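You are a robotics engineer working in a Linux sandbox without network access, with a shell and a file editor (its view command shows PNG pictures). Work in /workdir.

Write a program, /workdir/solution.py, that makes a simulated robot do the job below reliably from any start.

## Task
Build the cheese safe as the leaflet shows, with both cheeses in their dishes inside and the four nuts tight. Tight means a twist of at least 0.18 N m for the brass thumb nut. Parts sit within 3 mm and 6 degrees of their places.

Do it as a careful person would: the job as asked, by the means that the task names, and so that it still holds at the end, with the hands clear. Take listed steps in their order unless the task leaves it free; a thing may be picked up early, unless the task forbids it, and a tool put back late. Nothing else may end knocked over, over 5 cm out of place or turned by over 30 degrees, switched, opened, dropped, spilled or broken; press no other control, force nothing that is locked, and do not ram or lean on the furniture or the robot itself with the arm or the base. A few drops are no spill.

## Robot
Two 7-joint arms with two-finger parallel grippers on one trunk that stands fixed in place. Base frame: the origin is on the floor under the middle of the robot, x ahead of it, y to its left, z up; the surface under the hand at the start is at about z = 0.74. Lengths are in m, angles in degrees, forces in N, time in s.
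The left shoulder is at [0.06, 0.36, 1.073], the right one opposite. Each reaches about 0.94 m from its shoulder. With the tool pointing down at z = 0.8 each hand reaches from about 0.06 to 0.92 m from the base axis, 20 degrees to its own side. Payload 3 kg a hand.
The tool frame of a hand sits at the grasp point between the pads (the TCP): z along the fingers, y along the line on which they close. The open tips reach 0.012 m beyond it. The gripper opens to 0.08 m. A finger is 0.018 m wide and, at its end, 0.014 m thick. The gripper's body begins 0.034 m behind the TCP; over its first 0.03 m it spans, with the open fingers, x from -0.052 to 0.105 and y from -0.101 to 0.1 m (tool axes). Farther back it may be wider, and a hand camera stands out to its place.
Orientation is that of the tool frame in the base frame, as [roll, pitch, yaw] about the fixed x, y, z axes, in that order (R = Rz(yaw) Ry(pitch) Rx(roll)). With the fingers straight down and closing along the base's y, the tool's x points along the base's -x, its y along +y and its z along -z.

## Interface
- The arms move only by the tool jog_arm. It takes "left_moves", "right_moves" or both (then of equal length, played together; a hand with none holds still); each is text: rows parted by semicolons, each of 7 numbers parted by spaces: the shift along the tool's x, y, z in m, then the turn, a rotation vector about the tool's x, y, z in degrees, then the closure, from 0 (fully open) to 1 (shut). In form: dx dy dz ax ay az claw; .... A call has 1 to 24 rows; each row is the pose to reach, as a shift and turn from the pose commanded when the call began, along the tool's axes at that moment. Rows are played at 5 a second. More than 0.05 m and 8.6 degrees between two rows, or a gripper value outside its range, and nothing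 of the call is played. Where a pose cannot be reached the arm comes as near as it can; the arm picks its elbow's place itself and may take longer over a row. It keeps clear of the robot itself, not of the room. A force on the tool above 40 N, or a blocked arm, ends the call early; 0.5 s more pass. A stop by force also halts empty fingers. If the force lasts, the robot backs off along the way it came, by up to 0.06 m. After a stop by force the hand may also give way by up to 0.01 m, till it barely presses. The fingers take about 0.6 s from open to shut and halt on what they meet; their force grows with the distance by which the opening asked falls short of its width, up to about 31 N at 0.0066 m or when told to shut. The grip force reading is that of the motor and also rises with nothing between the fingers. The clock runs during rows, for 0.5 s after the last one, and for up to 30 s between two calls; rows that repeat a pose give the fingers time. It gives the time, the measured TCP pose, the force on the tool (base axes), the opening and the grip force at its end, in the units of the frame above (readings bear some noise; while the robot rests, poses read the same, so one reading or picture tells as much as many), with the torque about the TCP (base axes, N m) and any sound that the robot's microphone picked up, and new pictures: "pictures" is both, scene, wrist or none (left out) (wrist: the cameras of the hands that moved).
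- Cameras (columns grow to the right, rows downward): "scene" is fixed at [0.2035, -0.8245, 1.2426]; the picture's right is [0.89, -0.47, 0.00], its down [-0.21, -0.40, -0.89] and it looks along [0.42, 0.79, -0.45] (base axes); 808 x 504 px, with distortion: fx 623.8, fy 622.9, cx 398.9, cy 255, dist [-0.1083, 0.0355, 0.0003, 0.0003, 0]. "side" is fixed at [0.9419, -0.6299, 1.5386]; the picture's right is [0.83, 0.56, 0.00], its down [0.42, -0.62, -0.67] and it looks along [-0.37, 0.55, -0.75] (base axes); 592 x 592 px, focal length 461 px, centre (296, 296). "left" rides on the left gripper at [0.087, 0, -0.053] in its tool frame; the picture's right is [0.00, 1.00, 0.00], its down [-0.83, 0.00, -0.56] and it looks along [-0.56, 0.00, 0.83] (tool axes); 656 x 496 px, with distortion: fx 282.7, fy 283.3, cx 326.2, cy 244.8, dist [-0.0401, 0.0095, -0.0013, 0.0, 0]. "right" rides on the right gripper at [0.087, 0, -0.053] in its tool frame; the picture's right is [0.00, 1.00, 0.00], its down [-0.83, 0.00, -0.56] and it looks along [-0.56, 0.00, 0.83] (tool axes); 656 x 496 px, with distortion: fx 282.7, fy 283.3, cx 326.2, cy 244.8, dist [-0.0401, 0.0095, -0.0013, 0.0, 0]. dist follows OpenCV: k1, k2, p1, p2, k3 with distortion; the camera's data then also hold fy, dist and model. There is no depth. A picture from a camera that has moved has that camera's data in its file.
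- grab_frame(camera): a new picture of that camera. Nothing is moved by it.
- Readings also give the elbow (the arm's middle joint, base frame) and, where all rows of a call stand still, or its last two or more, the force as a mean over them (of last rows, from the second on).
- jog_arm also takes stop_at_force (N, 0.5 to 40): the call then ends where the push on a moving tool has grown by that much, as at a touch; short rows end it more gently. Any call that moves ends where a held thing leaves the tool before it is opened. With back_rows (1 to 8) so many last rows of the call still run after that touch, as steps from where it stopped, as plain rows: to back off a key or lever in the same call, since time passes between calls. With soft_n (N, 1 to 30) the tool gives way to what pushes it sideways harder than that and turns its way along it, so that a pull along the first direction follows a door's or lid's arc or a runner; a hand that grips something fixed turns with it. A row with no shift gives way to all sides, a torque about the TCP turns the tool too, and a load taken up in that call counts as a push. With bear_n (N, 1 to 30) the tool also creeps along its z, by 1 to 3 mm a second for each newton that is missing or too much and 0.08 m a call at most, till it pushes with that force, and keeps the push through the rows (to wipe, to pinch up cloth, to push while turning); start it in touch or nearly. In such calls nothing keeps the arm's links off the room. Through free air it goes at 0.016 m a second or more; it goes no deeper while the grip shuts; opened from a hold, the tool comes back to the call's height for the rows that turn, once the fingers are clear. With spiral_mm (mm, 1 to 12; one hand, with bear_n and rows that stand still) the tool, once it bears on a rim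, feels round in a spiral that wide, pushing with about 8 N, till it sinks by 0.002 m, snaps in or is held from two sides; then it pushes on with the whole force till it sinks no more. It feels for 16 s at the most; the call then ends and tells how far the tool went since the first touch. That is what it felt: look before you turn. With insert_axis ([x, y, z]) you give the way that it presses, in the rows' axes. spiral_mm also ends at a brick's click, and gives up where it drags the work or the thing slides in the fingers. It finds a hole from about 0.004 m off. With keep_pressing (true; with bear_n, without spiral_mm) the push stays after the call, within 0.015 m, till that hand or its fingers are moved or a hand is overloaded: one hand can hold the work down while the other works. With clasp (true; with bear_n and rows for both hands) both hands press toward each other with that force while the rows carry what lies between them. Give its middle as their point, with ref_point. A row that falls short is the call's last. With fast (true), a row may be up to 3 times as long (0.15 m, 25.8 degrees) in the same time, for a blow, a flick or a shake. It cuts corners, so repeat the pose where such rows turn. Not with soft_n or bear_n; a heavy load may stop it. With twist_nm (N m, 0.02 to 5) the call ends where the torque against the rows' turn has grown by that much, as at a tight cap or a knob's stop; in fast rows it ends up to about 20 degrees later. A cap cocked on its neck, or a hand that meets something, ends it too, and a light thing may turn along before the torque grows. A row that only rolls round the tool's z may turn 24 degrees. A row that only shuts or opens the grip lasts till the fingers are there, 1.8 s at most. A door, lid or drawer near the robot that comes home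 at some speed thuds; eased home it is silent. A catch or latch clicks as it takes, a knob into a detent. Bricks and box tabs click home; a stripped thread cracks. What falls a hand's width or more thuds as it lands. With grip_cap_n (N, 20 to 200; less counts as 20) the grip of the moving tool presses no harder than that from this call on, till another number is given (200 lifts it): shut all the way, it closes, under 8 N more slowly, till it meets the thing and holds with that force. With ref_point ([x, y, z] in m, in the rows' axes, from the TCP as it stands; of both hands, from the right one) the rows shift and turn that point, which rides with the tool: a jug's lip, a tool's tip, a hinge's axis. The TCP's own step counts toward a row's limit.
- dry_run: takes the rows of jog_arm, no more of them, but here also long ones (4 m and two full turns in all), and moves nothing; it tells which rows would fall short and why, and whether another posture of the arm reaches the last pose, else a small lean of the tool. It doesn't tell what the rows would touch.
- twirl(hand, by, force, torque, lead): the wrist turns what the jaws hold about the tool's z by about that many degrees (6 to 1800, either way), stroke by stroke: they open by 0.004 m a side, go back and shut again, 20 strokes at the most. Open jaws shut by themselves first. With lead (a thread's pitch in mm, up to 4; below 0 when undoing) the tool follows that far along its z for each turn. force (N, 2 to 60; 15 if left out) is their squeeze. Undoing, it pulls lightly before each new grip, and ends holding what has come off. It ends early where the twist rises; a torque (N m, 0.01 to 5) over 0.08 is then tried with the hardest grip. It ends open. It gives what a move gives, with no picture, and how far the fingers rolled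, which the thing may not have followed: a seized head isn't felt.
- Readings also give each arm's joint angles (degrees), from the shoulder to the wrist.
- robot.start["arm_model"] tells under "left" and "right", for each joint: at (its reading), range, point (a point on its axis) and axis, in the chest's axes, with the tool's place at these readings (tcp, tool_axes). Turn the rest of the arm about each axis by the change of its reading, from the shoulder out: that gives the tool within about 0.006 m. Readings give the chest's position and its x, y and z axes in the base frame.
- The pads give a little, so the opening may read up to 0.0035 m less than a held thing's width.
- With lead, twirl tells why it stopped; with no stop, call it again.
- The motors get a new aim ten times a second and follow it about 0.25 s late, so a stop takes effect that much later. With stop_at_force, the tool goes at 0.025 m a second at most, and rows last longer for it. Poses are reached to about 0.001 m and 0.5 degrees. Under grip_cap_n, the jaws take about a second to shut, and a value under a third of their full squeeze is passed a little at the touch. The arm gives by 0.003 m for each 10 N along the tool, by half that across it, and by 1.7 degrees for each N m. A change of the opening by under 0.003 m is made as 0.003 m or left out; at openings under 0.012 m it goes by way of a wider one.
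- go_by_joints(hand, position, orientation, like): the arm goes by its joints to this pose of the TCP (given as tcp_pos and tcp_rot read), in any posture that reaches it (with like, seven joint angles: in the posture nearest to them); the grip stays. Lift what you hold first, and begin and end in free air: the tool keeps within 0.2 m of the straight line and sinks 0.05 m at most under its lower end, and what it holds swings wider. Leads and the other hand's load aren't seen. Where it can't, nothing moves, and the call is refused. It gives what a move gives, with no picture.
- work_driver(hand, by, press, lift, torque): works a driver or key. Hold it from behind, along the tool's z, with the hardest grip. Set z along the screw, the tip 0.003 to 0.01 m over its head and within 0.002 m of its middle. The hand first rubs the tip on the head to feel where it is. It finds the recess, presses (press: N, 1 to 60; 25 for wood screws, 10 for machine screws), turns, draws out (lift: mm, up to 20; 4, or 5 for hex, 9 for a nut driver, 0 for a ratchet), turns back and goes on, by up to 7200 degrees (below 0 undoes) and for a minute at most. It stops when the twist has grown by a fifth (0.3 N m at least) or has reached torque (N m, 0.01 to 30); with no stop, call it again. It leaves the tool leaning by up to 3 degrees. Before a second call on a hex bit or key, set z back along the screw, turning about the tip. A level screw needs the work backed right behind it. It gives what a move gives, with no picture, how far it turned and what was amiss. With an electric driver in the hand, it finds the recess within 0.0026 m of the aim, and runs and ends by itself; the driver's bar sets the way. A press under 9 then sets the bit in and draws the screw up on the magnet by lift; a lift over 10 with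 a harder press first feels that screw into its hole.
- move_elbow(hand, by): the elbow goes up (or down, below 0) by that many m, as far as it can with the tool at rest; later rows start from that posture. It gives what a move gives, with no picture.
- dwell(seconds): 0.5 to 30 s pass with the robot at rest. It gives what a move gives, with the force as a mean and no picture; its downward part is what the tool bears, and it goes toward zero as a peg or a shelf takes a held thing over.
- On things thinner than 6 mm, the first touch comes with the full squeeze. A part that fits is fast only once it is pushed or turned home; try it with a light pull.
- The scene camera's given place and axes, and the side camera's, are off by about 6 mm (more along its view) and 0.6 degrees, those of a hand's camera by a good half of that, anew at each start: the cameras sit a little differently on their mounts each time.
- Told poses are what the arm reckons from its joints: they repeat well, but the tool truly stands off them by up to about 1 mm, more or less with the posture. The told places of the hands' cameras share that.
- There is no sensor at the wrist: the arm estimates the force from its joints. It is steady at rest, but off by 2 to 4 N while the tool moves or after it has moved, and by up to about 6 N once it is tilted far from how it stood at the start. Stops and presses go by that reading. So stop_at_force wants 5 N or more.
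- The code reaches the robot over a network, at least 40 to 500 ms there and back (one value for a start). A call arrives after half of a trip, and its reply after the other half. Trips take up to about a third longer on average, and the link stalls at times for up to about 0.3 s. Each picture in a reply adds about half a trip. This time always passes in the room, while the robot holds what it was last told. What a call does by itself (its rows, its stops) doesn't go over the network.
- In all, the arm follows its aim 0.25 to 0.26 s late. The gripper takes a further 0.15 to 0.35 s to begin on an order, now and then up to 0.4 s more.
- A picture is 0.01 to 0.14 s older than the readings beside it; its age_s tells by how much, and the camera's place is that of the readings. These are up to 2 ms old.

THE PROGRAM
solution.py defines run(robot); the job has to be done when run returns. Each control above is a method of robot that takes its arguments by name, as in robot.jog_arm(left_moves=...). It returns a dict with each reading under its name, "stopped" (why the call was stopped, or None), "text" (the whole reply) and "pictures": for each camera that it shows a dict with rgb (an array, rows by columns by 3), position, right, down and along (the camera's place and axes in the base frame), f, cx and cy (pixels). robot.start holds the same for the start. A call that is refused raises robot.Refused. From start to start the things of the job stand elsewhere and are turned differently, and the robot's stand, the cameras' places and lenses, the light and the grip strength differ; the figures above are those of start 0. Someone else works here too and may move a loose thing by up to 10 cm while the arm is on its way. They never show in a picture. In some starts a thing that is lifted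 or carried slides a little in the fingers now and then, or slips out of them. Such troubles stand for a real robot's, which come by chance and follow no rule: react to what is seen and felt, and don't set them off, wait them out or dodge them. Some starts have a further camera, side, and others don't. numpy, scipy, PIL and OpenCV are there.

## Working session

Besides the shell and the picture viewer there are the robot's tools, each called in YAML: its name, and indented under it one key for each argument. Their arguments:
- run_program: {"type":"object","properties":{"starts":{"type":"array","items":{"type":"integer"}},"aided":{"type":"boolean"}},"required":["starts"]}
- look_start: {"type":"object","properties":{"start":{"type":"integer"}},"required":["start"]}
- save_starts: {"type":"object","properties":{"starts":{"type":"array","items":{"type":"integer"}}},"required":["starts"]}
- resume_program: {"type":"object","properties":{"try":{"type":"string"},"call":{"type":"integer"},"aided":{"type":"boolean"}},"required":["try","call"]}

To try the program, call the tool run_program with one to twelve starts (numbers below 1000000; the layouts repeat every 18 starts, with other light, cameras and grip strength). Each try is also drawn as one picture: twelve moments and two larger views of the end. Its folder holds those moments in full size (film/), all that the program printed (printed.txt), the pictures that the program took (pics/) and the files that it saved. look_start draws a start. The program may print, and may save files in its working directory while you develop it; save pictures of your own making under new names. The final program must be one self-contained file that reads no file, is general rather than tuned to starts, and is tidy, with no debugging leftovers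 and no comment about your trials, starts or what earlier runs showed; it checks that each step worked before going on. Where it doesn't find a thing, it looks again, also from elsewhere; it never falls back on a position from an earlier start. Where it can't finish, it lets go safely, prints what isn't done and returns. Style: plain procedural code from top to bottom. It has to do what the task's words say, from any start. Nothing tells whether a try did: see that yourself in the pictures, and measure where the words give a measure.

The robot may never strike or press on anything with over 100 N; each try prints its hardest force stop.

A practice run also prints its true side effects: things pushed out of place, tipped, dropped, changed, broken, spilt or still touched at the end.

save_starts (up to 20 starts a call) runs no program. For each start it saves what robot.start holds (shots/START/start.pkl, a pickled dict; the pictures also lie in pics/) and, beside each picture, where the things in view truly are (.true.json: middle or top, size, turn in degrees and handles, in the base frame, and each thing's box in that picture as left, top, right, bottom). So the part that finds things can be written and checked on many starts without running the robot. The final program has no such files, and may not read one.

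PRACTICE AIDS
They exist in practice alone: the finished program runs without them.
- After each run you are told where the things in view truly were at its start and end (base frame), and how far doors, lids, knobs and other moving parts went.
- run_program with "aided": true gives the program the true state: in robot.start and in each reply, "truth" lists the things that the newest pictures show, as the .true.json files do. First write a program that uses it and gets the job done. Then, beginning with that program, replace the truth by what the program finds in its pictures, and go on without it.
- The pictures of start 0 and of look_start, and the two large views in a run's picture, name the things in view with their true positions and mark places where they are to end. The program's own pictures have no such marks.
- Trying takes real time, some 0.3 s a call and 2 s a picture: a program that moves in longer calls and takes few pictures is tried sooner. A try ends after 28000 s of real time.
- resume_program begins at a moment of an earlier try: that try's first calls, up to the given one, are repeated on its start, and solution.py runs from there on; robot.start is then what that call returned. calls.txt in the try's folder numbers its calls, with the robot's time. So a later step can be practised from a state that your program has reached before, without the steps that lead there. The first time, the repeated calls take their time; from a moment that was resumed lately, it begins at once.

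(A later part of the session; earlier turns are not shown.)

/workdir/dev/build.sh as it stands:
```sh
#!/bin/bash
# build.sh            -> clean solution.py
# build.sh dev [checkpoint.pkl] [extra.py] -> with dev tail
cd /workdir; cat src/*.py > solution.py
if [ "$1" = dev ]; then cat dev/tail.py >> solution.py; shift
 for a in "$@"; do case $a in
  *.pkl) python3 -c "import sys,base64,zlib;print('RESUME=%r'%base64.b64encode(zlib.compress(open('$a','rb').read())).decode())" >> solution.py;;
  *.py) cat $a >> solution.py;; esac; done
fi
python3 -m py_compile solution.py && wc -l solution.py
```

```bash
cd /workdir && cat dev/tail.py dev/notwirl.py dev/dropper.py dev/e21.py dev/off.py dev/ed.py; nproc; free -g
```

```text
# ===== dev tail =====
import pickle, copy, sys, time as _time
np.set_printoptions(precision=1, suppress=True, linewidth=200)
DEV = {'n': 0, 'views': 0, 'grasp': (0, None)}
def say(*a): print('[%d]' % DEV['n'], *a, file=DEV.setdefault('log', None) or DEV.__setitem__('log', open('log.txt', 'w', buffering=1)) or DEV['log'])
def event(*a): say('EVENT', *a); DEV.setdefault('events', []).append('[%d] ' % DEV['n'] + ' '.join(map(str, a)))
class Spy:
    def __init__(s, r): s._r = r; s.start = r.start; s.Refused = r.Refused
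    def __getattr__(s, name):
        f = getattr(s._r, name)
        def g(**k):
            DEV['n'] += 1
            r = f(**k)
            if r.get('truth'): DEV['truth'] = r['truth']
            if 'grip_cap_n' in k: DEV['grasp'] = (r['time'], DEV.get('kind'))
            st = r.get('stopped')
            if st:
                if 'left the tool' in st or 'left the' in st: event('SLIP', DEV['grasp'][1], '%.1fs' % (r['time'] - DEV['grasp'][0]), [np.array(r[h + '_tcp_pos']) * 1e3 for h in HANDS if h + '_moves' in k]); say(st)
                elif 'as much as was asked' in st or 'twist' in st: say(name, 'stop:', st[:70], {q: r[q] for q in ('fingers rolled',) if q in r})
                else: event(name, 'STOPPED', st[:150])
            extra = [l for l in r['text'].split('\n') if not l.startswith(('time', 'left_', 'right_', 'chest', 'stops so', 'stopped', 'truth')) and 'joints allow a turn' not in l[:40]]
            if name == 'go_by_joints': say('STRAIGHTEN', k['hand'], np.round(now['reply'][k['hand'] + '_joint angles']), np.round(r[k['hand'] + '_joint angles']))
            if any('leant' in l for l in extra): event(extra)
            for h in HANDS:
                if h + '_moves' in k or k.get('hand') == h:
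                    open('track.txt', 'a').write('%d %s %s t=%.1f p %s rot %s w %.1f F %s elbow %s q %s\n' % (DEV['n'], sys._getframe(2).f_code.co_name, h[0], r['time'], np.array(r[h + '_tcp_pos']) * 1e3, np.array(r[h + '_tcp_rot']), r[h + '_gripper_width'] * 1e3, np.array(r[h + '_ft_force']), np.round(np.array(r[h + '_elbow']) * 1e3).astype(int), np.round(r[h + '_joint angles']).astype(int)))
            if extra and name != 'grab_frame': say(name, extra[:4].__repr__()[:300])
            return r
        return g
def state():
    return copy.deepcopy({k: v for k, v in now.items() if k not in ('robot', 'reply', 'margin')})
_look = look
def look(name):
    v = _look(name); DEV['views'] += 1
    d = dict(v); d['rgb'] = v['rgb'].astype(np.float16); d['now'] = state(); d['call'] = DEV['n']; d['truth'] = DEV.get('truth')
    f = sys._getframe(1)
    if f.f_code.co_name == 'inspect': f = f.f_back
    d['caller'] = f.f_code.co_name; L = f.f_locals
    d['locals'] = copy.deepcopy({k: L[k] for k in ('kind', 'held', 'seat', 'part', 'plan') if k in L})
    pickle.dump(d, open('v%03d.pkl' % DEV['n'], 'wb'))
    return v
_fit = fit
def fit(views, shape, pose, doubt, *a, **k):
    p, q = _fit(views, shape, pose, doubt, *a, **k)
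    if len(views) == 1 or k.get('calibrate'):
        d = inverse(pose) @ p
        say('   fit %s/%s share %.2f d %s rot %s at %s' % (sys._getframe(1).f_code.co_name, getattr(shape, '__name__', ''), q, d[:3, 3] * 1e3, Rotation.from_matrix(d[:3, :3]).as_rotvec(degrees=True), p[:3, 3] * 1e3))
    return p, q
def checkpoint(label=''):
    d = state(); d['margin'] = now.get('margin'); d['n'] = DEV['n']
    if d['margin'] is not None: d['margin'] = d['margin'].astype(np.float16)
    pickle.dump(d, open('cp%03d.pkl' % DEV['n'], 'wb')); say('CHECKPOINT %s t=%.0f' % (label, now['reply']['time']))
def watch(name, before=None, after=None):
    f = globals().get(name)
    if f is None: return
    def g(*a, **k):
        if before: before(*a, **k)
        r = f(*a, **k)
        if after: after(r, *a, **k)
        return r
    g.__name__ = name; globals()[name] = g
for _n in ('fit_part', 'set_aside', 'tighten'): watch(_n, lambda part, *a, _n=_n, **k: (DEV.update(kind=part['kind']), checkpoint(_n + ' ' + part['kind'])), lambda r, part, *a, _n=_n, **k: r or event(_n, part['kind'], 'FAILED'))
watch('arrange', lambda: checkpoint('arrange'))
watch('slide_base', lambda s: (DEV.update(kind='base'), say('slide', (s - now['base'])[:3, 3] * 1e3)))
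watch('take', None, lambda p, *a: p and say('  plan', p['hand'], p['grip']['yaw'], p['grip']['tilt'], p['grip']['offset'], round(p['cost'], 1), 'w', width(p['hand'])))
watch('grasp', None, lambda r, part, plan: r or event('grasp failed', part['kind']))
watch('find_again', lambda part, *a: (event('find_again', part['kind'], part['pose'][:3, 3] * 1e3), checkpoint('find_again')), lambda r, part, *a: event('  ->', r, part['pose'][:3, 3] * 1e3, [(t['name'][-6:], t['centre'], t['tilt']) for t in DEV.get('truth') or [] if t['tilt'] > 8]))
watch('insert', None, lambda r, kind, hand, seat, held, feel: (say if r else event)('  insert', kind, r, (tool(hand) - seat @ inverse(held))[:3, 3] * 1e3, force(hand)))
watch('set_down', lambda part, *a: say('set_down', part['kind']))
TRUE = {'cheese': 'cured', 'post': 'post', 'panel': 'gauze', 'board': 'board', 'roof': 'roof', 'nut': 'nut', 'base': 'safe base'}
def true_near(kind, p):
    ts = [t for t in DEV.get('truth') or [] if TRUE[kind] in t['name']]
    return min(ts, key=lambda t: np.linalg.norm(t['centre'] - p), default=None)
def middle(kind): return np.array([0, 0, 0.008 if kind == 'roof' else -HEIGHTS[kind] / 2])
def after_in_hand(h, view, kind, held):
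    c = apply(view['tool'] @ h, middle(kind)); t = true_near(kind, c)
    if t:
        true = apply(inverse(view['tool']), t['centre']); e = (apply(h, middle(kind)) - true) * 1e3; s = (true - apply(held, middle(kind))) * 1e3
        (event if np.linalg.norm(s) > 3 or np.linalg.norm(e) > 2.5 else say)('  in_hand', kind, 'err', e, 'slid', s, 'tilt', t['tilt'], 'fitted %.1f' % lean_of(view['tool'] @ h))
watch('in_hand', None, after_in_hand)
def after_sits(r, part, hand):
    if not r: event('not sits', part['kind'])
    k = part['kind']; b = true_near('base', now['base'][:3, 3]); t = true_near(k, apply(part['pose'], middle(k)))
    if b and t:
        B = pose_of((*b['centre'][:2], TABLE), yaw_of(now['base'])); e = min([(t['centre'] - apply(B @ s, middle(k))) * 1e3 for s in seats(k) + [pose_of((0, 0, 0), 180) @ q for q in seats(k)]], key=np.linalg.norm)
        (event if np.linalg.norm(e) > 2.5 else say)('  true seat err', k, e, 'yaw %.0f' % wrap(t['yaw'] - yaw_of(part['pose']), 360 if k == 'post' else 90), 'tilt', t['tilt'], 'base err', (now['base'] - B)[:2, 3] * 1e3)
watch('sits', None, after_sits)
watch('find_safe', None, lambda r, *a: r or event('safe not found'))
watch('scan_wide', lambda *a: event('scan_wide'))
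watch('grooves_along_xy', None, lambda r, *a: say('  grooves %.2f' % r[1]))
def restore(robot, d):
    DEV['n'] = d.pop('n'); now.update(d); now['robot'] = robot; now['reply'] = robot.start
def resumed(robot):
    print(build())
    for hand in HANDS: rest(hand)
_run = run
def run(robot):
    robot = Spy(robot); t0 = _time.process_time()
    try:
        if 'RESUME' in globals():
            import base64, zlib
            restore(robot, pickle.loads(zlib.decompress(base64.b64decode(RESUME)))); resumed(robot)
        else:
            _run(robot)
    except Exception:
        import traceback; event('CRASH', traceback.format_exc()[-500:])
    finally:
        print('\n'.join(DEV.get('events', [])[:14]))
        print('END t=%.0f calls %d views %d cpu %.0f' % (now['reply']['time'], DEV['n'], DEV['views'], _time.process_time() - t0))
def tighten(nut): return True

# ===== synthetic slips: DROP = function(kind, count) -> seconds after the grasp or None =====
class Dropper:
    def __init__(s, r): s._r = r; s.start = r.start; s.Refused = r.Refused; s.due = None; s.t = r.start['time']; s.count = {}; s.last = r.start
    def __getattr__(s, name):
        f = getattr(s._r, name)
        def g(**k):
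            r = s.jog(**k) if name == 'jog_arm' else f(**k)
            if 'time' in r: s.t = r['time']; s.last = r
            return r
        return g
    def jog(s, **k):
        hs = [h for h in HANDS if h + '_moves' in k]; h = hs[0]; rows = [x.split() for x in k[h + '_moves'].split(';')]
        if s.due and s.due[0] == h and float(rows[-1][6]) < 0.99: s.due = None
        if s.due and s.due[0] == h and len(hs) == 1 and 'stop_at_force' not in k and 'bear_n' not in k and s.due[1] < s.t + 0.2 * len(rows) + 0.3:
            i = int(np.clip((s.due[1] - s.t - 0.3) / 0.2, 0, len(rows) - 1)); s.due = None
            rows = (rows + [list(rows[-1]) for _ in range(3)])[:i + 3]
            for x in rows[i:]: x[6] = '%.4f' % max(0, 1 - (s.last[h + '_gripper_width'] + 0.007) / OPEN)
            s._r.jog_arm(**{h + '_moves': ';'.join(map(' '.join, rows))}); DEV['n'] += 1
            r = dict(s._r.jog_arm(**{h + '_moves': '0 0 0 0 0 0 1'})); r['stopped'] = 'FAKE: the held thing left the tool'
            return r
        r = s._r.jog_arm(**k)
        if 'grip_cap_n' in k and r[h + '_gripper_width'] > 0.003 and DEV.get('kind') != 'base':
            kind = DEV.get('kind'); s.count[kind] = s.count.get(kind, 0) + 1; t = DROP(kind, s.count[kind])
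            if t is not None: s.due = (h, r['time'] + t)
        return r
_run2 = run
def run(robot):
    global RNG
    RNG = np.random.default_rng(int(robot.start['pictures'].get('left', {'rgb': np.zeros(1)})['rgb'].sum()) if robot.start.get('pictures') else 1)
    _run2(Dropper(robot))
def DROP(kind, n): return RNG.uniform(1.3, 8.0) if DEV.get('dropping') else None
def drop_one(part):
    kind = part['kind']; DEV['dropping'] = True; DEV['kind'] = kind
    plan = plan_for(part, free_seats(kind))
    if plan is None: return
    hand = plan['hand']; now['opening'][hand] = OPEN
    travel(hand, viewpoint(hand, part, part['pose'] @ plan['pick'])); view = look(hand)
    pose, share = standing(kind, [view], part['pose'], obstacles(part), 0.003 if kind == 'board' else 0.008)
    if share < 0.35: return
    part['pose'] = pose; goal = pose @ plan['pick']; now['opening'][hand] = plan['grip']['opening']
    if not (move(hand, shifted(goal, 0.025 * UP), settle=2) and lower(hand, goal)): return
    set_fingers(hand, 0.0, grip_cap_n=20 if kind == 'cheese' else 200)
    if move(hand, shifted(goal, 0.03 * UP), stride=0.01) and move(hand, shifted(goal, LIFT[kind] * UP)):
        above = shifted(plan['target'] @ inverse(plan['held']), (ROD_TOP + HEIGHTS[kind] - plan['target'][2, 3] + TABLE + 0.036) * UP)
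        if travel(hand, over_safe(hand, above, TABLE + 0.26 * (kind == 'nut')), load_of(kind, plan['held'])) and move(hand, above): play({hand: [tool(hand)] * 20})
    part['pose'] = tool(hand) @ plan['held']; DEV['dropping'] = False
    now['opening'][hand] = OPEN
    views = look_over(hand, part['pose'][:3, 3])
    now['parts'] = [p for p in now['parts'] if p is not part]
    d = dict(views=[dict(v, rgb=v['rgb'].astype(np.float16)) for v in views], now=state(), part=part, truth=DEV.get('truth'))
    pickle.dump(d, open('drop%03d_%s.pkl' % (DEV['n'], kind), 'wb')); checkpoint('dropped ' + kind)
def build():
    odd = RNG.random() < 0.5
    drop_one(parts('nut')[0]); drop_one(parts('cheese')[0]); DEV['dropping'] = False; fit_part(parts('cheese', False)[0])
    for i, p in enumerate(parts('post', False)):
        DEV['dropping'] = False
        drop_one(p) if i == (0 if odd else 2) else fit_part(p)
    drop_one(parts('board')[0]); drop_one(parts('panel')[0 if odd else 1]); drop_one(parts('nut')[0])
    return []
def arrange(): pass
import sys,glob,pickle,numpy as np,cv2,time
np.set_printoptions(precision=4,suppress=True,linewidth=170)
for f in sorted(glob.glob('/workdir/src/*.py')): exec(compile(open(f).read(),f,'exec'),globals())
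def load(f):
    d=pickle.load(open(f,'rb'))
    for v in d['views']+d['cal']['left']+d['cal']['right']: v['rgb']=v['rgb'].astype(np.float32)
    now['mount']=dict(d['mount']); now['shoulder']=d['shoulder']; return d
def tr(truth,name): return [t for t in truth if name in t['name']]
def draw(view,shape,pose,solids=(),scale=2,im=None,reach=1.5):
    if im is None: im=cv2.resize((255*(np.clip(view['rgb'][:,:,::-1],0,255)/255.)**0.75).astype(np.uint8),None,fx=scale,fy=scale,interpolation=cv2.INTER_CUBIC)
    eye=eye_of(view); pts,pix,nn,ok=match_edges(view,eye,shape,pose,reach,solids); uv=project(view,eye,apply(pose,pts))[0]
    for a,b,o in zip(uv,pix,ok):
        cv2.circle(im,tuple(np.round((a+.5)*scale-.5).astype(int)),1,(0,255,0) if o and np.linalg.norm(a-b)<.8 else (0,0,255),-1)
    return im
def calib(d):
    t=tr(d['truth'],'base')[0]; b=pose_of((*t['centre'][:2],TABLE),t['yaw'])
    for h in HANDS:
        m0=now['mount'][h].copy()
        p,q=fit(d['cal'][h],base_outline,b,(.01,.01,0,0,0,3),(12,8,5,3,2,1.5),calibrate=True)
        d['cal_'+h]=(p,q,(now['mount'][h]-m0)[:3,3]*1e3)
    return p
def lv(f):
    """loads a logged view and the state that went with it"""
    v=pickle.load(open(f,'rb')); v['rgb']=v['rgb'].astype(np.float32); now.update(v['now']); L=v['locals']
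    if 'part' in L:
        same=[p for p in now['parts'] if np.allclose(p['pose'],L['part']['pose'])]
        if same: L['part']=same[0]
    return v
def sheet(ims,nc,f='/workdir/dev/v.png'):
    H=max(i.shape[0] for i in ims); W=max(i.shape[1] for i in ims)
    ims=[cv2.copyMakeBorder(i,0,H-i.shape[0],0,W-i.shape[1],0) for i in ims]
    while len(ims)%nc: ims.append(np.zeros_like(ims[0]))
    cv2.imwrite(f,np.vstack([np.hstack(ims[i:i+nc]) for i in range(0,len(ims),nc)]))
def crop(im,v,p,r,scale=2):
    c=((project(v,eye_of(v),np.array(p)[None])[0][0]+.5)*scale).astype(int); r=np.broadcast_to(r,2)*scale
    im=cv2.copyMakeBorder(im,r[1],r[1],r[0],r[0],0); c=np.clip(c,0,[im.shape[1]-2*r[0],im.shape[0]-2*r[1]]); return im[c[1]:c[1]+2*r[1],c[0]:c[0]+2*r[0]]
def sub(p,a,b):
    p='/workdir/src/'+p; s=open(p).read(); assert s.count(a)==1,(p,a,s.count(a)); open(p,'w').write(s.replace(a,b))
def cut(p,a,b,new):
    """replaces from the start of a up to (not including) b; b None = to the end"""
    p='/workdir/src/'+p; s=open(p).read(); i=s.index(a); j=len(s) if b is None else s.index(b,i+1); open(p,'w').write(s[:i]+new+s[j:])
2
               total        used        free      shared  buff/cache   available
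Mem:               3           0           2           0           0           3
Swap:              0           0           0
```

```bash
cd /workdir && grep -h "EVENT SLIP" runs/0{0,1}*/log.txt runs/020*/log.txt 2>/dev/null | wc -l; grep "EVENT SLIP" runs/0{0,1}*/log.txt runs/020*/log.txt 2>/dev/null | cut -c1-150; python3 -c "import cv2,scipy,numpy;print(cv2.__version__,scipy.__version__,numpy.__version__, hasattr(cv2,'createLineSegmentDetector'))"; du -sh runs; df -h /workdir | tail -1; dev/build.sh dev
```

```text
7
runs/015_start0/log.txt:[29] EVENT SLIP base 3.4s [array([586.1,  21.7, 782.3])]
runs/015_start10/log.txt:[29] EVENT SLIP base 3.8s [array([625.8,  -2.7, 782.4])]
runs/015_start3/log.txt:[41] EVENT SLIP base 6.1s [array([561.2, -85.2, 782.8])]
runs/020_start120/log.txt:[99] EVENT SLIP post 1.6s [array([575.4, 317.7, 878. ])]
runs/020_start120/log.txt:[211] EVENT SLIP panel 2.7s [array([694.3, 344.2, 947.2])]
runs/020_start122/log.txt:[36] EVENT SLIP nut 5.4s [array([ 428.1, -147.5, 1019.4])]
runs/020_start122/log.txt:[149] EVENT SLIP post 2.9s [array([445.1, 254.8, 976.5])]
4.12.0 1.16.1 2.3.5 True
4.8G	runs
/dev/vda        252G  6.4G   75G   8% /
1695 solution.py
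```

run_program:
  starts: [301,302,303,304]

```text
start 301: the program ran to its end; ended at 188 s after 89 calls; force stops 0; side effects: none; picture: runs/022_start301/film.png
truly, at the start (base frame, m): cheese safe base middle [0.614, -0.046, 0.813], turned -82.0 degrees; corner post middle [0.466, 0.309, 0.802], turned -67.0 degrees; corner post middle [0.489, 0.256, 0.802], turned -67.0 degrees; corner post middle [0.512, 0.202, 0.802], turned 23.0 degrees; corner post middle [0.534, 0.149, 0.802], turned 113.0 degrees; gauze panel middle [0.657, 0.273, 0.798], turned -93.0 degrees; gauze panel middle [0.705, 0.271, 0.798], turned -93.0 degrees; gauze panel middle [0.753, 0.268, 0.798], turned -93.0 degrees; back board middle [0.801, 0.266, 0.798], turned -93.0 degrees; small cured cheese middle [0.425, -0.067, 0.759], turned 44.0 degrees; small cured cheese middle [0.435, -0.255, 0.759], turned -109.0 degrees; cheese safe roof middle [0.621, -0.283, 0.758], turned -87.0 degrees; brass thumb nut middle [0.46, -0.425, 0.748], turned 92.0 degrees; brass thumb nut middle [0.387, -0.35, 0.748], turned -33.0 degrees; brass thumb nut middle [0.798, -0.158, 0.748], turned 16.0 degrees; brass thumb nut middle [0.783, 0.015, 0.748], turned -98.0 degrees
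truly, at the end (base frame, m): cheese safe base middle [0.537, -0.046, 0.813], turned -83.0 degrees; corner post middle [0.466, 0.309, 0.802], turned -67.0 degrees; corner post middle [0.489, 0.256, 0.802], turned -67.0 degrees; corner post middle [0.512, 0.202, 0.802], turned 23.0 degrees; corner post middle [0.534, 0.149, 0.802], turned 113.0 degrees; gauze panel middle [0.657, 0.273, 0.798], turned -93.0 degrees; gauze panel middle [0.705, 0.271, 0.798], turned -93.0 degrees; gauze panel middle [0.753, 0.268, 0.798], turned -93.0 degrees; back board middle [0.801, 0.266, 0.798], turned -93.0 degrees; small cured cheese middle [0.32, -0.11, 0.759], turned 29.0 degrees; small cured cheese middle [0.53, -0.014, 0.783], turned -74.0 degrees; cheese safe roof middle [0.621, -0.283, 0.758], turned -87.0 degrees; brass thumb nut middle [0.46, -0.425, 0.748], turned 92.0 degrees; brass thumb nut middle [0.387, -0.35, 0.748], turned -33.0 degrees; brass thumb nut middle [0.798, -0.158, 0.748], turned 16.0 degrees; brass thumb nut middle [0.783, 0.015, 0.748], turned -98.0 degrees
Not done: cheeses, corner posts, back board, gauze panels, roof, thumb nuts
[67]   insert cheese False [ 0.7 -0.4  5.3] [-2.  -3.2  3. ]
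[73]   insert cheese False [-0.8 -0.5  4.7] [ 0.1 -1.8  3.6]
[75] SLIP cheese 22.9s [array([532.8, -14.1, 913.4])]
[76] find_again cheese [533.1 -13.9 927.4]
[87]   -> False [533.1 -13.9 927.4] []
[87] fit_part cheese FAILED
END t=188 calls 89 views 24 cpu 39

start 302: the program ran to its end; ended at 1421 s after 386 calls; force stops 0; side effects: none; picture: runs/022_start302/film.png
truly, at the start (base frame, m): cheese safe base middle [0.682, -0.042, 0.813], turned -6.0 degrees; corner post middle [0.433, 0.31, 0.802], turned -78.0 degrees; corner post middle [0.445, 0.254, 0.802], turned -78.0 degrees; corner post middle [0.457, 0.197, 0.802], turned 12.0 degrees; corner post middle [0.47, 0.14, 0.802], turned 102.0 degrees; gauze panel middle [0.603, 0.304, 0.798], turned -101.0 degrees; gauze panel middle [0.65, 0.295, 0.798], turned -101.0 degrees; gauze panel middle [0.697, 0.285, 0.798], turned -101.0 degrees; back board middle [0.744, 0.276, 0.798], turned -101.0 degrees; small cured cheese middle [0.302, -0.237, 0.759], turned 129.0 degrees; small cured cheese middle [0.403, -0.101, 0.759], turned -15.0 degrees; cheese safe roof middle [0.683, -0.272, 0.758], turned -89.0 degrees; brass thumb nut middle [0.525, -0.533, 0.748], turned -129.0 degrees; brass thumb nut middle [0.445, -0.252, 0.748], turned 9.0 degrees; brass thumb nut middle [0.821, 0.252, 0.748], turned -120.0 degrees; brass thumb nut middle [0.518, -0.005, 0.748], turned 12.0 degrees
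truly, at the end (base frame, m): cheese safe base middle [0.604, -0.007, 0.813], turned -6.0 degrees; corner post middle [0.678, -0.098, 0.812], turned 84.0 degrees; corner post middle [0.532, 0.083, 0.812], turned -96.0 degrees; corner post middle [0.515, -0.08, 0.812], turned -6.0 degrees; corner post middle [0.696, 0.066, 0.812], turned 174.0 degrees; gauze panel middle [0.597, -0.089, 0.814], turned -6.0 degrees; gauze panel middle [0.686, -0.016, 0.814], turned -96.0 degrees; gauze panel middle [0.524, 0.001, 0.814], turned -96.0 degrees; back board middle [0.614, 0.074, 0.814], turned -6.0 degrees; small cured cheese middle [0.636, -0.013, 0.783], turned 52.0 degrees; small cured cheese middle [0.572, -0.003, 0.783], turned -21.0 degrees; cheese safe roof middle [0.605, -0.008, 0.88], turned 174.0 degrees; brass thumb nut middle [0.514, -0.08, 0.88], turned -105.0 degrees; brass thumb nut middle [0.677, -0.098, 0.88], turned 2.0 degrees; brass thumb nut middle [0.695, 0.065, 0.88], turned 117.0 degrees; brass thumb nut middle [0.532, 0.083, 0.88], turned -15.0 degrees
The cheese safe is built.
[338]   insert nut False [ 0.3 -0.4  7.7] [0.3 0.5 1.8]
END t=1421 calls 386 views 73 cpu 48

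start 303: the program ran to its end; ended at 498 s after 244 calls; force stops 0; side effects: none; picture: runs/022_start303/film.png
truly, at the start (base frame, m): cheese safe base middle [0.495, -0.011, 0.813], turned -104.0 degrees; corner post middle [0.569, 0.338, 0.802], turned -115.0 degrees; corner post middle [0.544, 0.285, 0.802], turned -115.0 degrees; corner post middle [0.52, 0.233, 0.802], turned -25.0 degrees; corner post middle [0.496, 0.18, 0.802], turned 65.0 degrees; gauze panel middle [0.692, 0.254, 0.798], turned -114.0 degrees; gauze panel middle [0.735, 0.234, 0.798], turned -114.0 degrees; gauze panel middle [0.779, 0.215, 0.798], turned -114.0 degrees; back board middle [0.823, 0.195, 0.798], turned -114.0 degrees; small cured cheese middle [0.699, 0.003, 0.759], turned 141.0 degrees; small cured cheese middle [0.433, -0.258, 0.759], turned -30.0 degrees; cheese safe roof middle [0.744, -0.303, 0.758], turned -88.0 degrees; brass thumb nut middle [0.617, -0.504, 0.748], turned -130.0 degrees; brass thumb nut middle [0.824, -0.443, 0.748], turned 29.0 degrees; brass thumb nut middle [0.861, 0.053, 0.748], turned 176.0 degrees; brass thumb nut middle [0.7, -0.071, 0.748], turned -165.0 degrees
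truly, at the end (base frame, m): cheese safe base middle [0.495, -0.011, 0.813], turned -104.0 degrees; corner post middle [0.555, -0.11, 0.812], turned 76.0 degrees; corner post middle [0.436, 0.089, 0.812], turned -104.0 degrees; corner post middle [0.396, -0.07, 0.812], turned -13.0 degrees; corner post middle [0.594, 0.05, 0.812], turned 168.0 degrees; gauze panel middle [0.691, 0.251, 0.798], turned -111.0 degrees; gauze panel middle [0.732, 0.222, 0.808], turned -110.0 degrees; gauze panel middle [0.515, 0.069, 0.814], turned -14.0 degrees; back board middle [0.416, 0.009, 0.814], turned -104.0 degrees; small cured cheese middle [0.503, 0.022, 0.783], turned 112.0 degrees; small cured cheese middle [0.487, -0.043, 0.783], turned -14.0 degrees; cheese safe roof middle [0.744, -0.303, 0.758], turned -88.0 degrees; brass thumb nut middle [0.617, -0.504, 0.748], turned -130.0 degrees; brass thumb nut middle [0.824, -0.443, 0.748], turned 29.0 degrees; brass thumb nut middle [0.861, 0.053, 0.748], turned 176.0 degrees; brass thumb nut middle [0.7, -0.071, 0.748], turned -165.0 degrees
Not done: gauze panels, roof, thumb nuts
[26] set_aside nut FAILED
[181]   insert panel False [ 2.   3.  84.1] [-0.5  3.  -0.5]
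[199]   insert panel False [ 1.6  7.2 93.3] [-0.4 -0.8 -0.4]
[217]   insert panel False [ 2.5  8.  94. ] [-1.4 -0.2  0.5]
[236]   insert panel False [ 1.1  3.2 88.1] [-0.2 -0.7  0.2]
[243] fit_part panel FAILED
END t=498 calls 244 views 47 cpu 43

start 304: the program ran to its end; ended at 1331 s after 378 calls; force stops 0; side effects: none; picture: runs/022_start304/film.png
truly, at the start (base frame, m): cheese safe base middle [0.44, -0.086, 0.813], turned 4.0 degrees; corner post middle [0.481, 0.314, 0.802], turned -122.0 degrees; corner post middle [0.451, 0.265, 0.802], turned -122.0 degrees; corner post middle [0.42, 0.215, 0.802], turned -32.0 degrees; corner post middle [0.389, 0.166, 0.802], turned 58.0 degrees; gauze panel middle [0.629, 0.103, 0.798], turned -61.0 degrees; gauze panel middle [0.671, 0.126, 0.798], turned -61.0 degrees; gauze panel middle [0.714, 0.149, 0.798], turned -61.0 degrees; back board middle [0.756, 0.172, 0.798], turned -61.0 degrees; small cured cheese middle [0.441, -0.513, 0.759], turned -139.0 degrees; small cured cheese middle [0.487, -0.404, 0.759], turned -53.0 degrees; cheese safe roof middle [0.714, -0.316, 0.758], turned -88.0 degrees; brass thumb nut middle [0.535, -0.25, 0.748], turned -60.0 degrees; brass thumb nut middle [0.621, -0.483, 0.748], turned 91.0 degrees; brass thumb nut middle [0.583, -0.097, 0.748], turned -93.0 degrees; brass thumb nut middle [0.805, -0.047, 0.748], turned 102.0 degrees
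truly, at the end (base frame, m): cheese safe base middle [0.439, -0.086, 0.813], turned 4.0 degrees; corner post middle [0.362, -0.175, 0.812], turned 4.0 degrees; corner post middle [0.515, 0.001, 0.812], turned -176.0 degrees; corner post middle [0.351, -0.011, 0.812], turned -86.0 degrees; corner post middle [0.526, -0.163, 0.812], turned 94.0 degrees; gauze panel middle [0.445, -0.169, 0.814], turned -176.0 degrees; gauze panel middle [0.357, -0.093, 0.814], turned -86.0 degrees; gauze panel middle [0.52, -0.081, 0.814], turned -86.0 degrees; back board middle [0.433, -0.005, 0.814], turned -176.0 degrees; small cured cheese middle [0.472, -0.084, 0.783], turned -90.0 degrees; small cured cheese middle [0.405, -0.089, 0.783], turned -94.0 degrees; cheese safe roof middle [0.439, -0.087, 0.88], turned -176.0 degrees; brass thumb nut middle [0.526, -0.162, 0.88], turned -99.0 degrees; brass thumb nut middle [0.363, -0.174, 0.88], turned 132.0 degrees; brass thumb nut middle [0.515, 0.001, 0.88], turned -50.0 degrees; brass thumb nut middle [0.351, -0.01, 0.88], turned 145.0 degrees
The cheese safe is built.
[209]   insert panel False [-1.6  1.1 88. ] [ 1.8 -0.3  0. ]
END t=1331 calls 378 views 72 cpu 49
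```

```bash
cd /workdir && sed -n '/CHECKPOINT fit_part cheese/,$p' runs/022_start301/log.txt | cut -c1-190 | head -50; echo; sed -n '/^\[16[0-9]\] CHECK/,$p' runs/022_start303/log.txt | cut -c1-190 | head -40; echo; grep -n "twirl\|tighten" runs/022_start302/log.txt | cut -c1-200 | head -40
```

```text
[54] CHECKPOINT fit_part cheese t=128
[56] STRAIGHTEN right [-20.   2.  55. 118.  -1.  62.  28.] [ -3.   1.  37. 117.  -0.  62.  27.]
[58]    fit standing/cheese_outline share 0.69 d [ 0.  -0.1  0. ] rot [0. 0. 0.] at [ 435.7 -254.9  778. ]
[63]   plan right 60 0 0 2.3 w 0.0534
[65]    fit in_hand/outline share 0.37 d [-0.1  0.2 -0.4] rot [-0.   1.2 -0. ] at [538.5 -38.1 937.3]
[65]    fit find_safe/safe_outline share 0.89 d [ 0.1 -1.  -0.1] rot [ 0.   0.  -0.2] at [537.3 -45.9 739.9]
[67] jog_arm stop: stopped in row 6 (right hand): the force on the tool changed by as muc {}
[67] EVENT   insert cheese False [ 0.7 -0.4  5.3] [-2.  -3.2  3. ]
[71]    fit in_hand/outline share 0.44 d [-0.3 -0.3  0.4] rot [-0.   0.4 -0. ] at [538.2 -39.6 935.7]
[71]    fit find_safe/safe_outline share 0.91 d [-0.1  0.1 -0.1] rot [0. 0. 0.] at [537.3 -46.  739.9]
[73] jog_arm stop: stopped in row 8 (right hand): the force on the tool changed by as muc {}
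[73] EVENT   insert cheese False [-0.8 -0.5  4.7] [ 0.1 -1.8  3.6]
[75] EVENT SLIP cheese 22.9s [array([532.8, -14.1, 913.4])]
[75] stopped in row 13 (right hand): the held thing left the tool; the commanded pose is now the measured one
[75] jog_arm ['heard: thud']
[76] EVENT find_again cheese [533.1 -13.9 927.4]
[76] CHECKPOINT find_again t=166
[87] EVENT   -> False [533.1 -13.9 927.4] []
[87] EVENT fit_part cheese FAILED

[169] CHECKPOINT fit_part panel t=348
[171]    fit standing/panel_outline share 0.83 d [-0.  -0.2  0. ] rot [0.  0.  0.3] at [735.2 234.1 845. ]
[176]   plan left 180 0 0 1.6 w 0.0054
[178]    fit in_hand/outline share 0.74 d [0.5 0.1 2.1] rot [ 0.1  1.1 -0.1] at [498.7   3.3 995.4]
[178]    fit find_safe/safe_outline share 0.83 d [ 0.2  0.5 -0.8] rot [0.  0.  0.1] at [494.8 -10.7 739.2]
[181] jog_arm stop: stopped in row 5 (left hand): the force on the tool changed by as much {}
[181] EVENT   insert panel False [ 2.   3.  84.1] [-0.5  3.  -0.5]
[183] set_down panel
[186] jog_arm stop: stopped in row 20 (left hand): the force on the tool changed by as muc {}
[190]    fit standing/panel_outline share 0.61 d [0.4 0.1 0. ] rot [ 0.   0.  -0.2] at [739.3 237.5 845. ]
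[195]   plan left 180 0 0 1.6 w 0.0054
[197]    fit in_hand/outline share 0.45 d [ 1.  -0.1  0.1] rot [-0.   0.8  0.1] at [496.5   5.1 995.3]
[197]    fit find_safe/safe_outline share 0.79 d [-0.1  0.  -0.7] rot [ 0.   0.  -0.2] at [494.8 -10.8 739.3]
[199] jog_arm stop: stopped in row 16 (left hand): the force on the tool changed by as muc {}
[199] EVENT   insert panel False [ 1.6  7.2 93.3] [-0.4 -0.8 -0.4]
[201] set_down panel
[208]    fit standing/panel_outline share 0.62 d [-0.5 -0.4  0. ] rot [ 0.   0.  -0.5] at [738.5 235.9 845. ]
[213]   plan left 180 0 0 1.4 w 0.0054
[215]    fit in_hand/outline share 0.48 d [ 0.8 -0.2 -0.1] rot [-0.1  0.1  0.2] at [497.1   5.4 995.1]
[215]    fit find_safe/safe_outline share 0.78 d [-0.2 -0.1 -0.5] rot [0.  0.  0.1] at [494.8 -11.  739.5]
[217] jog_arm stop: stopped in row 15 (left hand): the force on the tool changed by as muc {}
[217] EVENT   insert panel False [ 2.5  8.  94. ] [-1.4 -0.2  0.5]
[219] set_down panel
[227]    fit standing/panel_outline share 0.60 d [-0.2 -0.1  0. ] rot [ 0.   0.  -0.7] at [738.5 234.6 845. ]
[232]   plan left 180 0 0 1.4 w 0.0054
[234]    fit in_hand/outline share 0.45 d [ 0.9 -0.1 -0.1] rot [-0.1  0.9  0.2] at [498.    4.5 997.1]
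[234]    fit find_safe/safe_outline share 0.79 d [ 0.  -0.3 -0.7] rot [ 0.  0. -0.] at [495.1 -11.1 739.3]
[236] jog_arm stop: stopped in row 20 (left hand): the force on the tool changed by as muc {}
[236] EVENT   insert panel False [ 1.1  3.2 88.1] [-0.2 -0.7  0.2]
[238] set_down panel
[241] jog_arm stop: stopped in row 19 (left hand): the force on the tool changed by as muc {}
[243] EVENT fit_part panel FAILED

123:[268] CHECKPOINT tighten nut t=549
124:[271] twirl ['fingers rolled: 1040.0', 'strokes: 7']
125:[272] twirl ['fingers rolled: 940.0', 'strokes: 6']
126:[273] twirl stop: the twist at the wrist rose to the torque asked for {'fingers rolled': 224.0}
127:[273] twirl ['fingers rolled: 224.0', 'strokes: 4']
130:[277]    fit tighten/nut_outline share 0.81 d [-0.1  0.2 -0.1] rot [0. 0. 0.] at [531.1  85.2 888.1]
141:[293] CHECKPOINT tighten nut t=750
142:[296] twirl ['fingers rolled: 1080.0', 'strokes: 7']
143:[297] twirl stop: the twist at the wrist rose to the torque asked for {'fingers rolled': 710.0}
144:[297] twirl ['fingers rolled: 710.0', 'strokes: 6']
147:[301]    fit tighten/nut_outline share 0.86 d [-0.1 -0.3 -1.7] rot [0. 0. 0.] at [513.9 -80.3 889. ]
158:[317] CHECKPOINT tighten nut t=918
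159:[320] twirl ['fingers rolled: 1070.0', 'strokes: 7']
160:[321] twirl ['fingers rolled: 900.0', 'strokes: 6']
161:[322] twirl stop: the twist at the wrist rose to the torque asked for {'fingers rolled': 223.0}
162:[322] twirl ['fingers rolled: 223.0', 'strokes: 4']
165:[326]    fit tighten/nut_outline share 0.77 d [ 0.2 -0.2 -0.1] rot [ 0.  0. -0.] at [676.6 -98.2 888.2]
181:[348] CHECKPOINT tighten nut t=1130
182:[351] twirl ['fingers rolled: 1070.0', 'strokes: 7']
183:[352] twirl ['fingers rolled: 900.0', 'strokes: 6']
184:[353] twirl stop: the twist at the wrist rose to the torque asked for {'fingers rolled': 184.0}
185:[353] twirl ['fingers rolled: 184.0', 'strokes: 4']
188:[357]    fit tighten/nut_outline share 0.78 d [0.3 0.  0.1] rot [0. 0. 0.] at [694.4  66.  887. ]
189:[357] CHECKPOINT tighten nut t=1302
190:[360] twirl stop: the twist at the wrist rose to the torque asked for {'fingers rolled': 2.0}
191:[360] twirl ['fingers rolled: 2.0', 'strokes: 2']
194:[364]    fit tighten/nut_outline share 0.84 d [ 0.  -0.  -0.2] rot [ 0.  0. -0.] at [531.6  83.7 888.1]
195:[364] CHECKPOINT tighten nut t=1322
196:[367] twirl stop: the twist at the wrist rose to the torque asked for {'fingers rolled': 393.0}
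197:[367] twirl ['fingers rolled: 393.0', 'strokes: 5']
200:[371]    fit tighten/nut_outline share 0.81 d [ 0.  -0.1 -1.2] rot [0. 0. 0.] at [514.1 -79.  887.2]
201:[371] CHECKPOINT tighten nut t=1370
202:[374] twirl stop: the twist at the wrist rose to the torque asked for {'fingers rolled': 39.0}
203:[374] twirl ['fingers rolled: 39.0', 'strokes: 2']
206:[378]    fit tighten/nut_outline share 0.73 d [ 0.2  0.  -1.8] rot [ 0.  0. -0.] at [677.3 -97.6 886.6]
207:[378] CHECKPOINT tighten nut t=1395
208:[381] twirl stop: the twist at the wrist rose to the torque asked for {'fingers rolled': 11.0}
209:[381] twirl ['fingers rolled: 11.0', 'strokes: 2']
212:[385]    fit tighten/nut_outline share 0.80 d [ 0.2 -0.1 -0.1] rot [0. 0. 0.] at [694.9  65.6 886.6]
```

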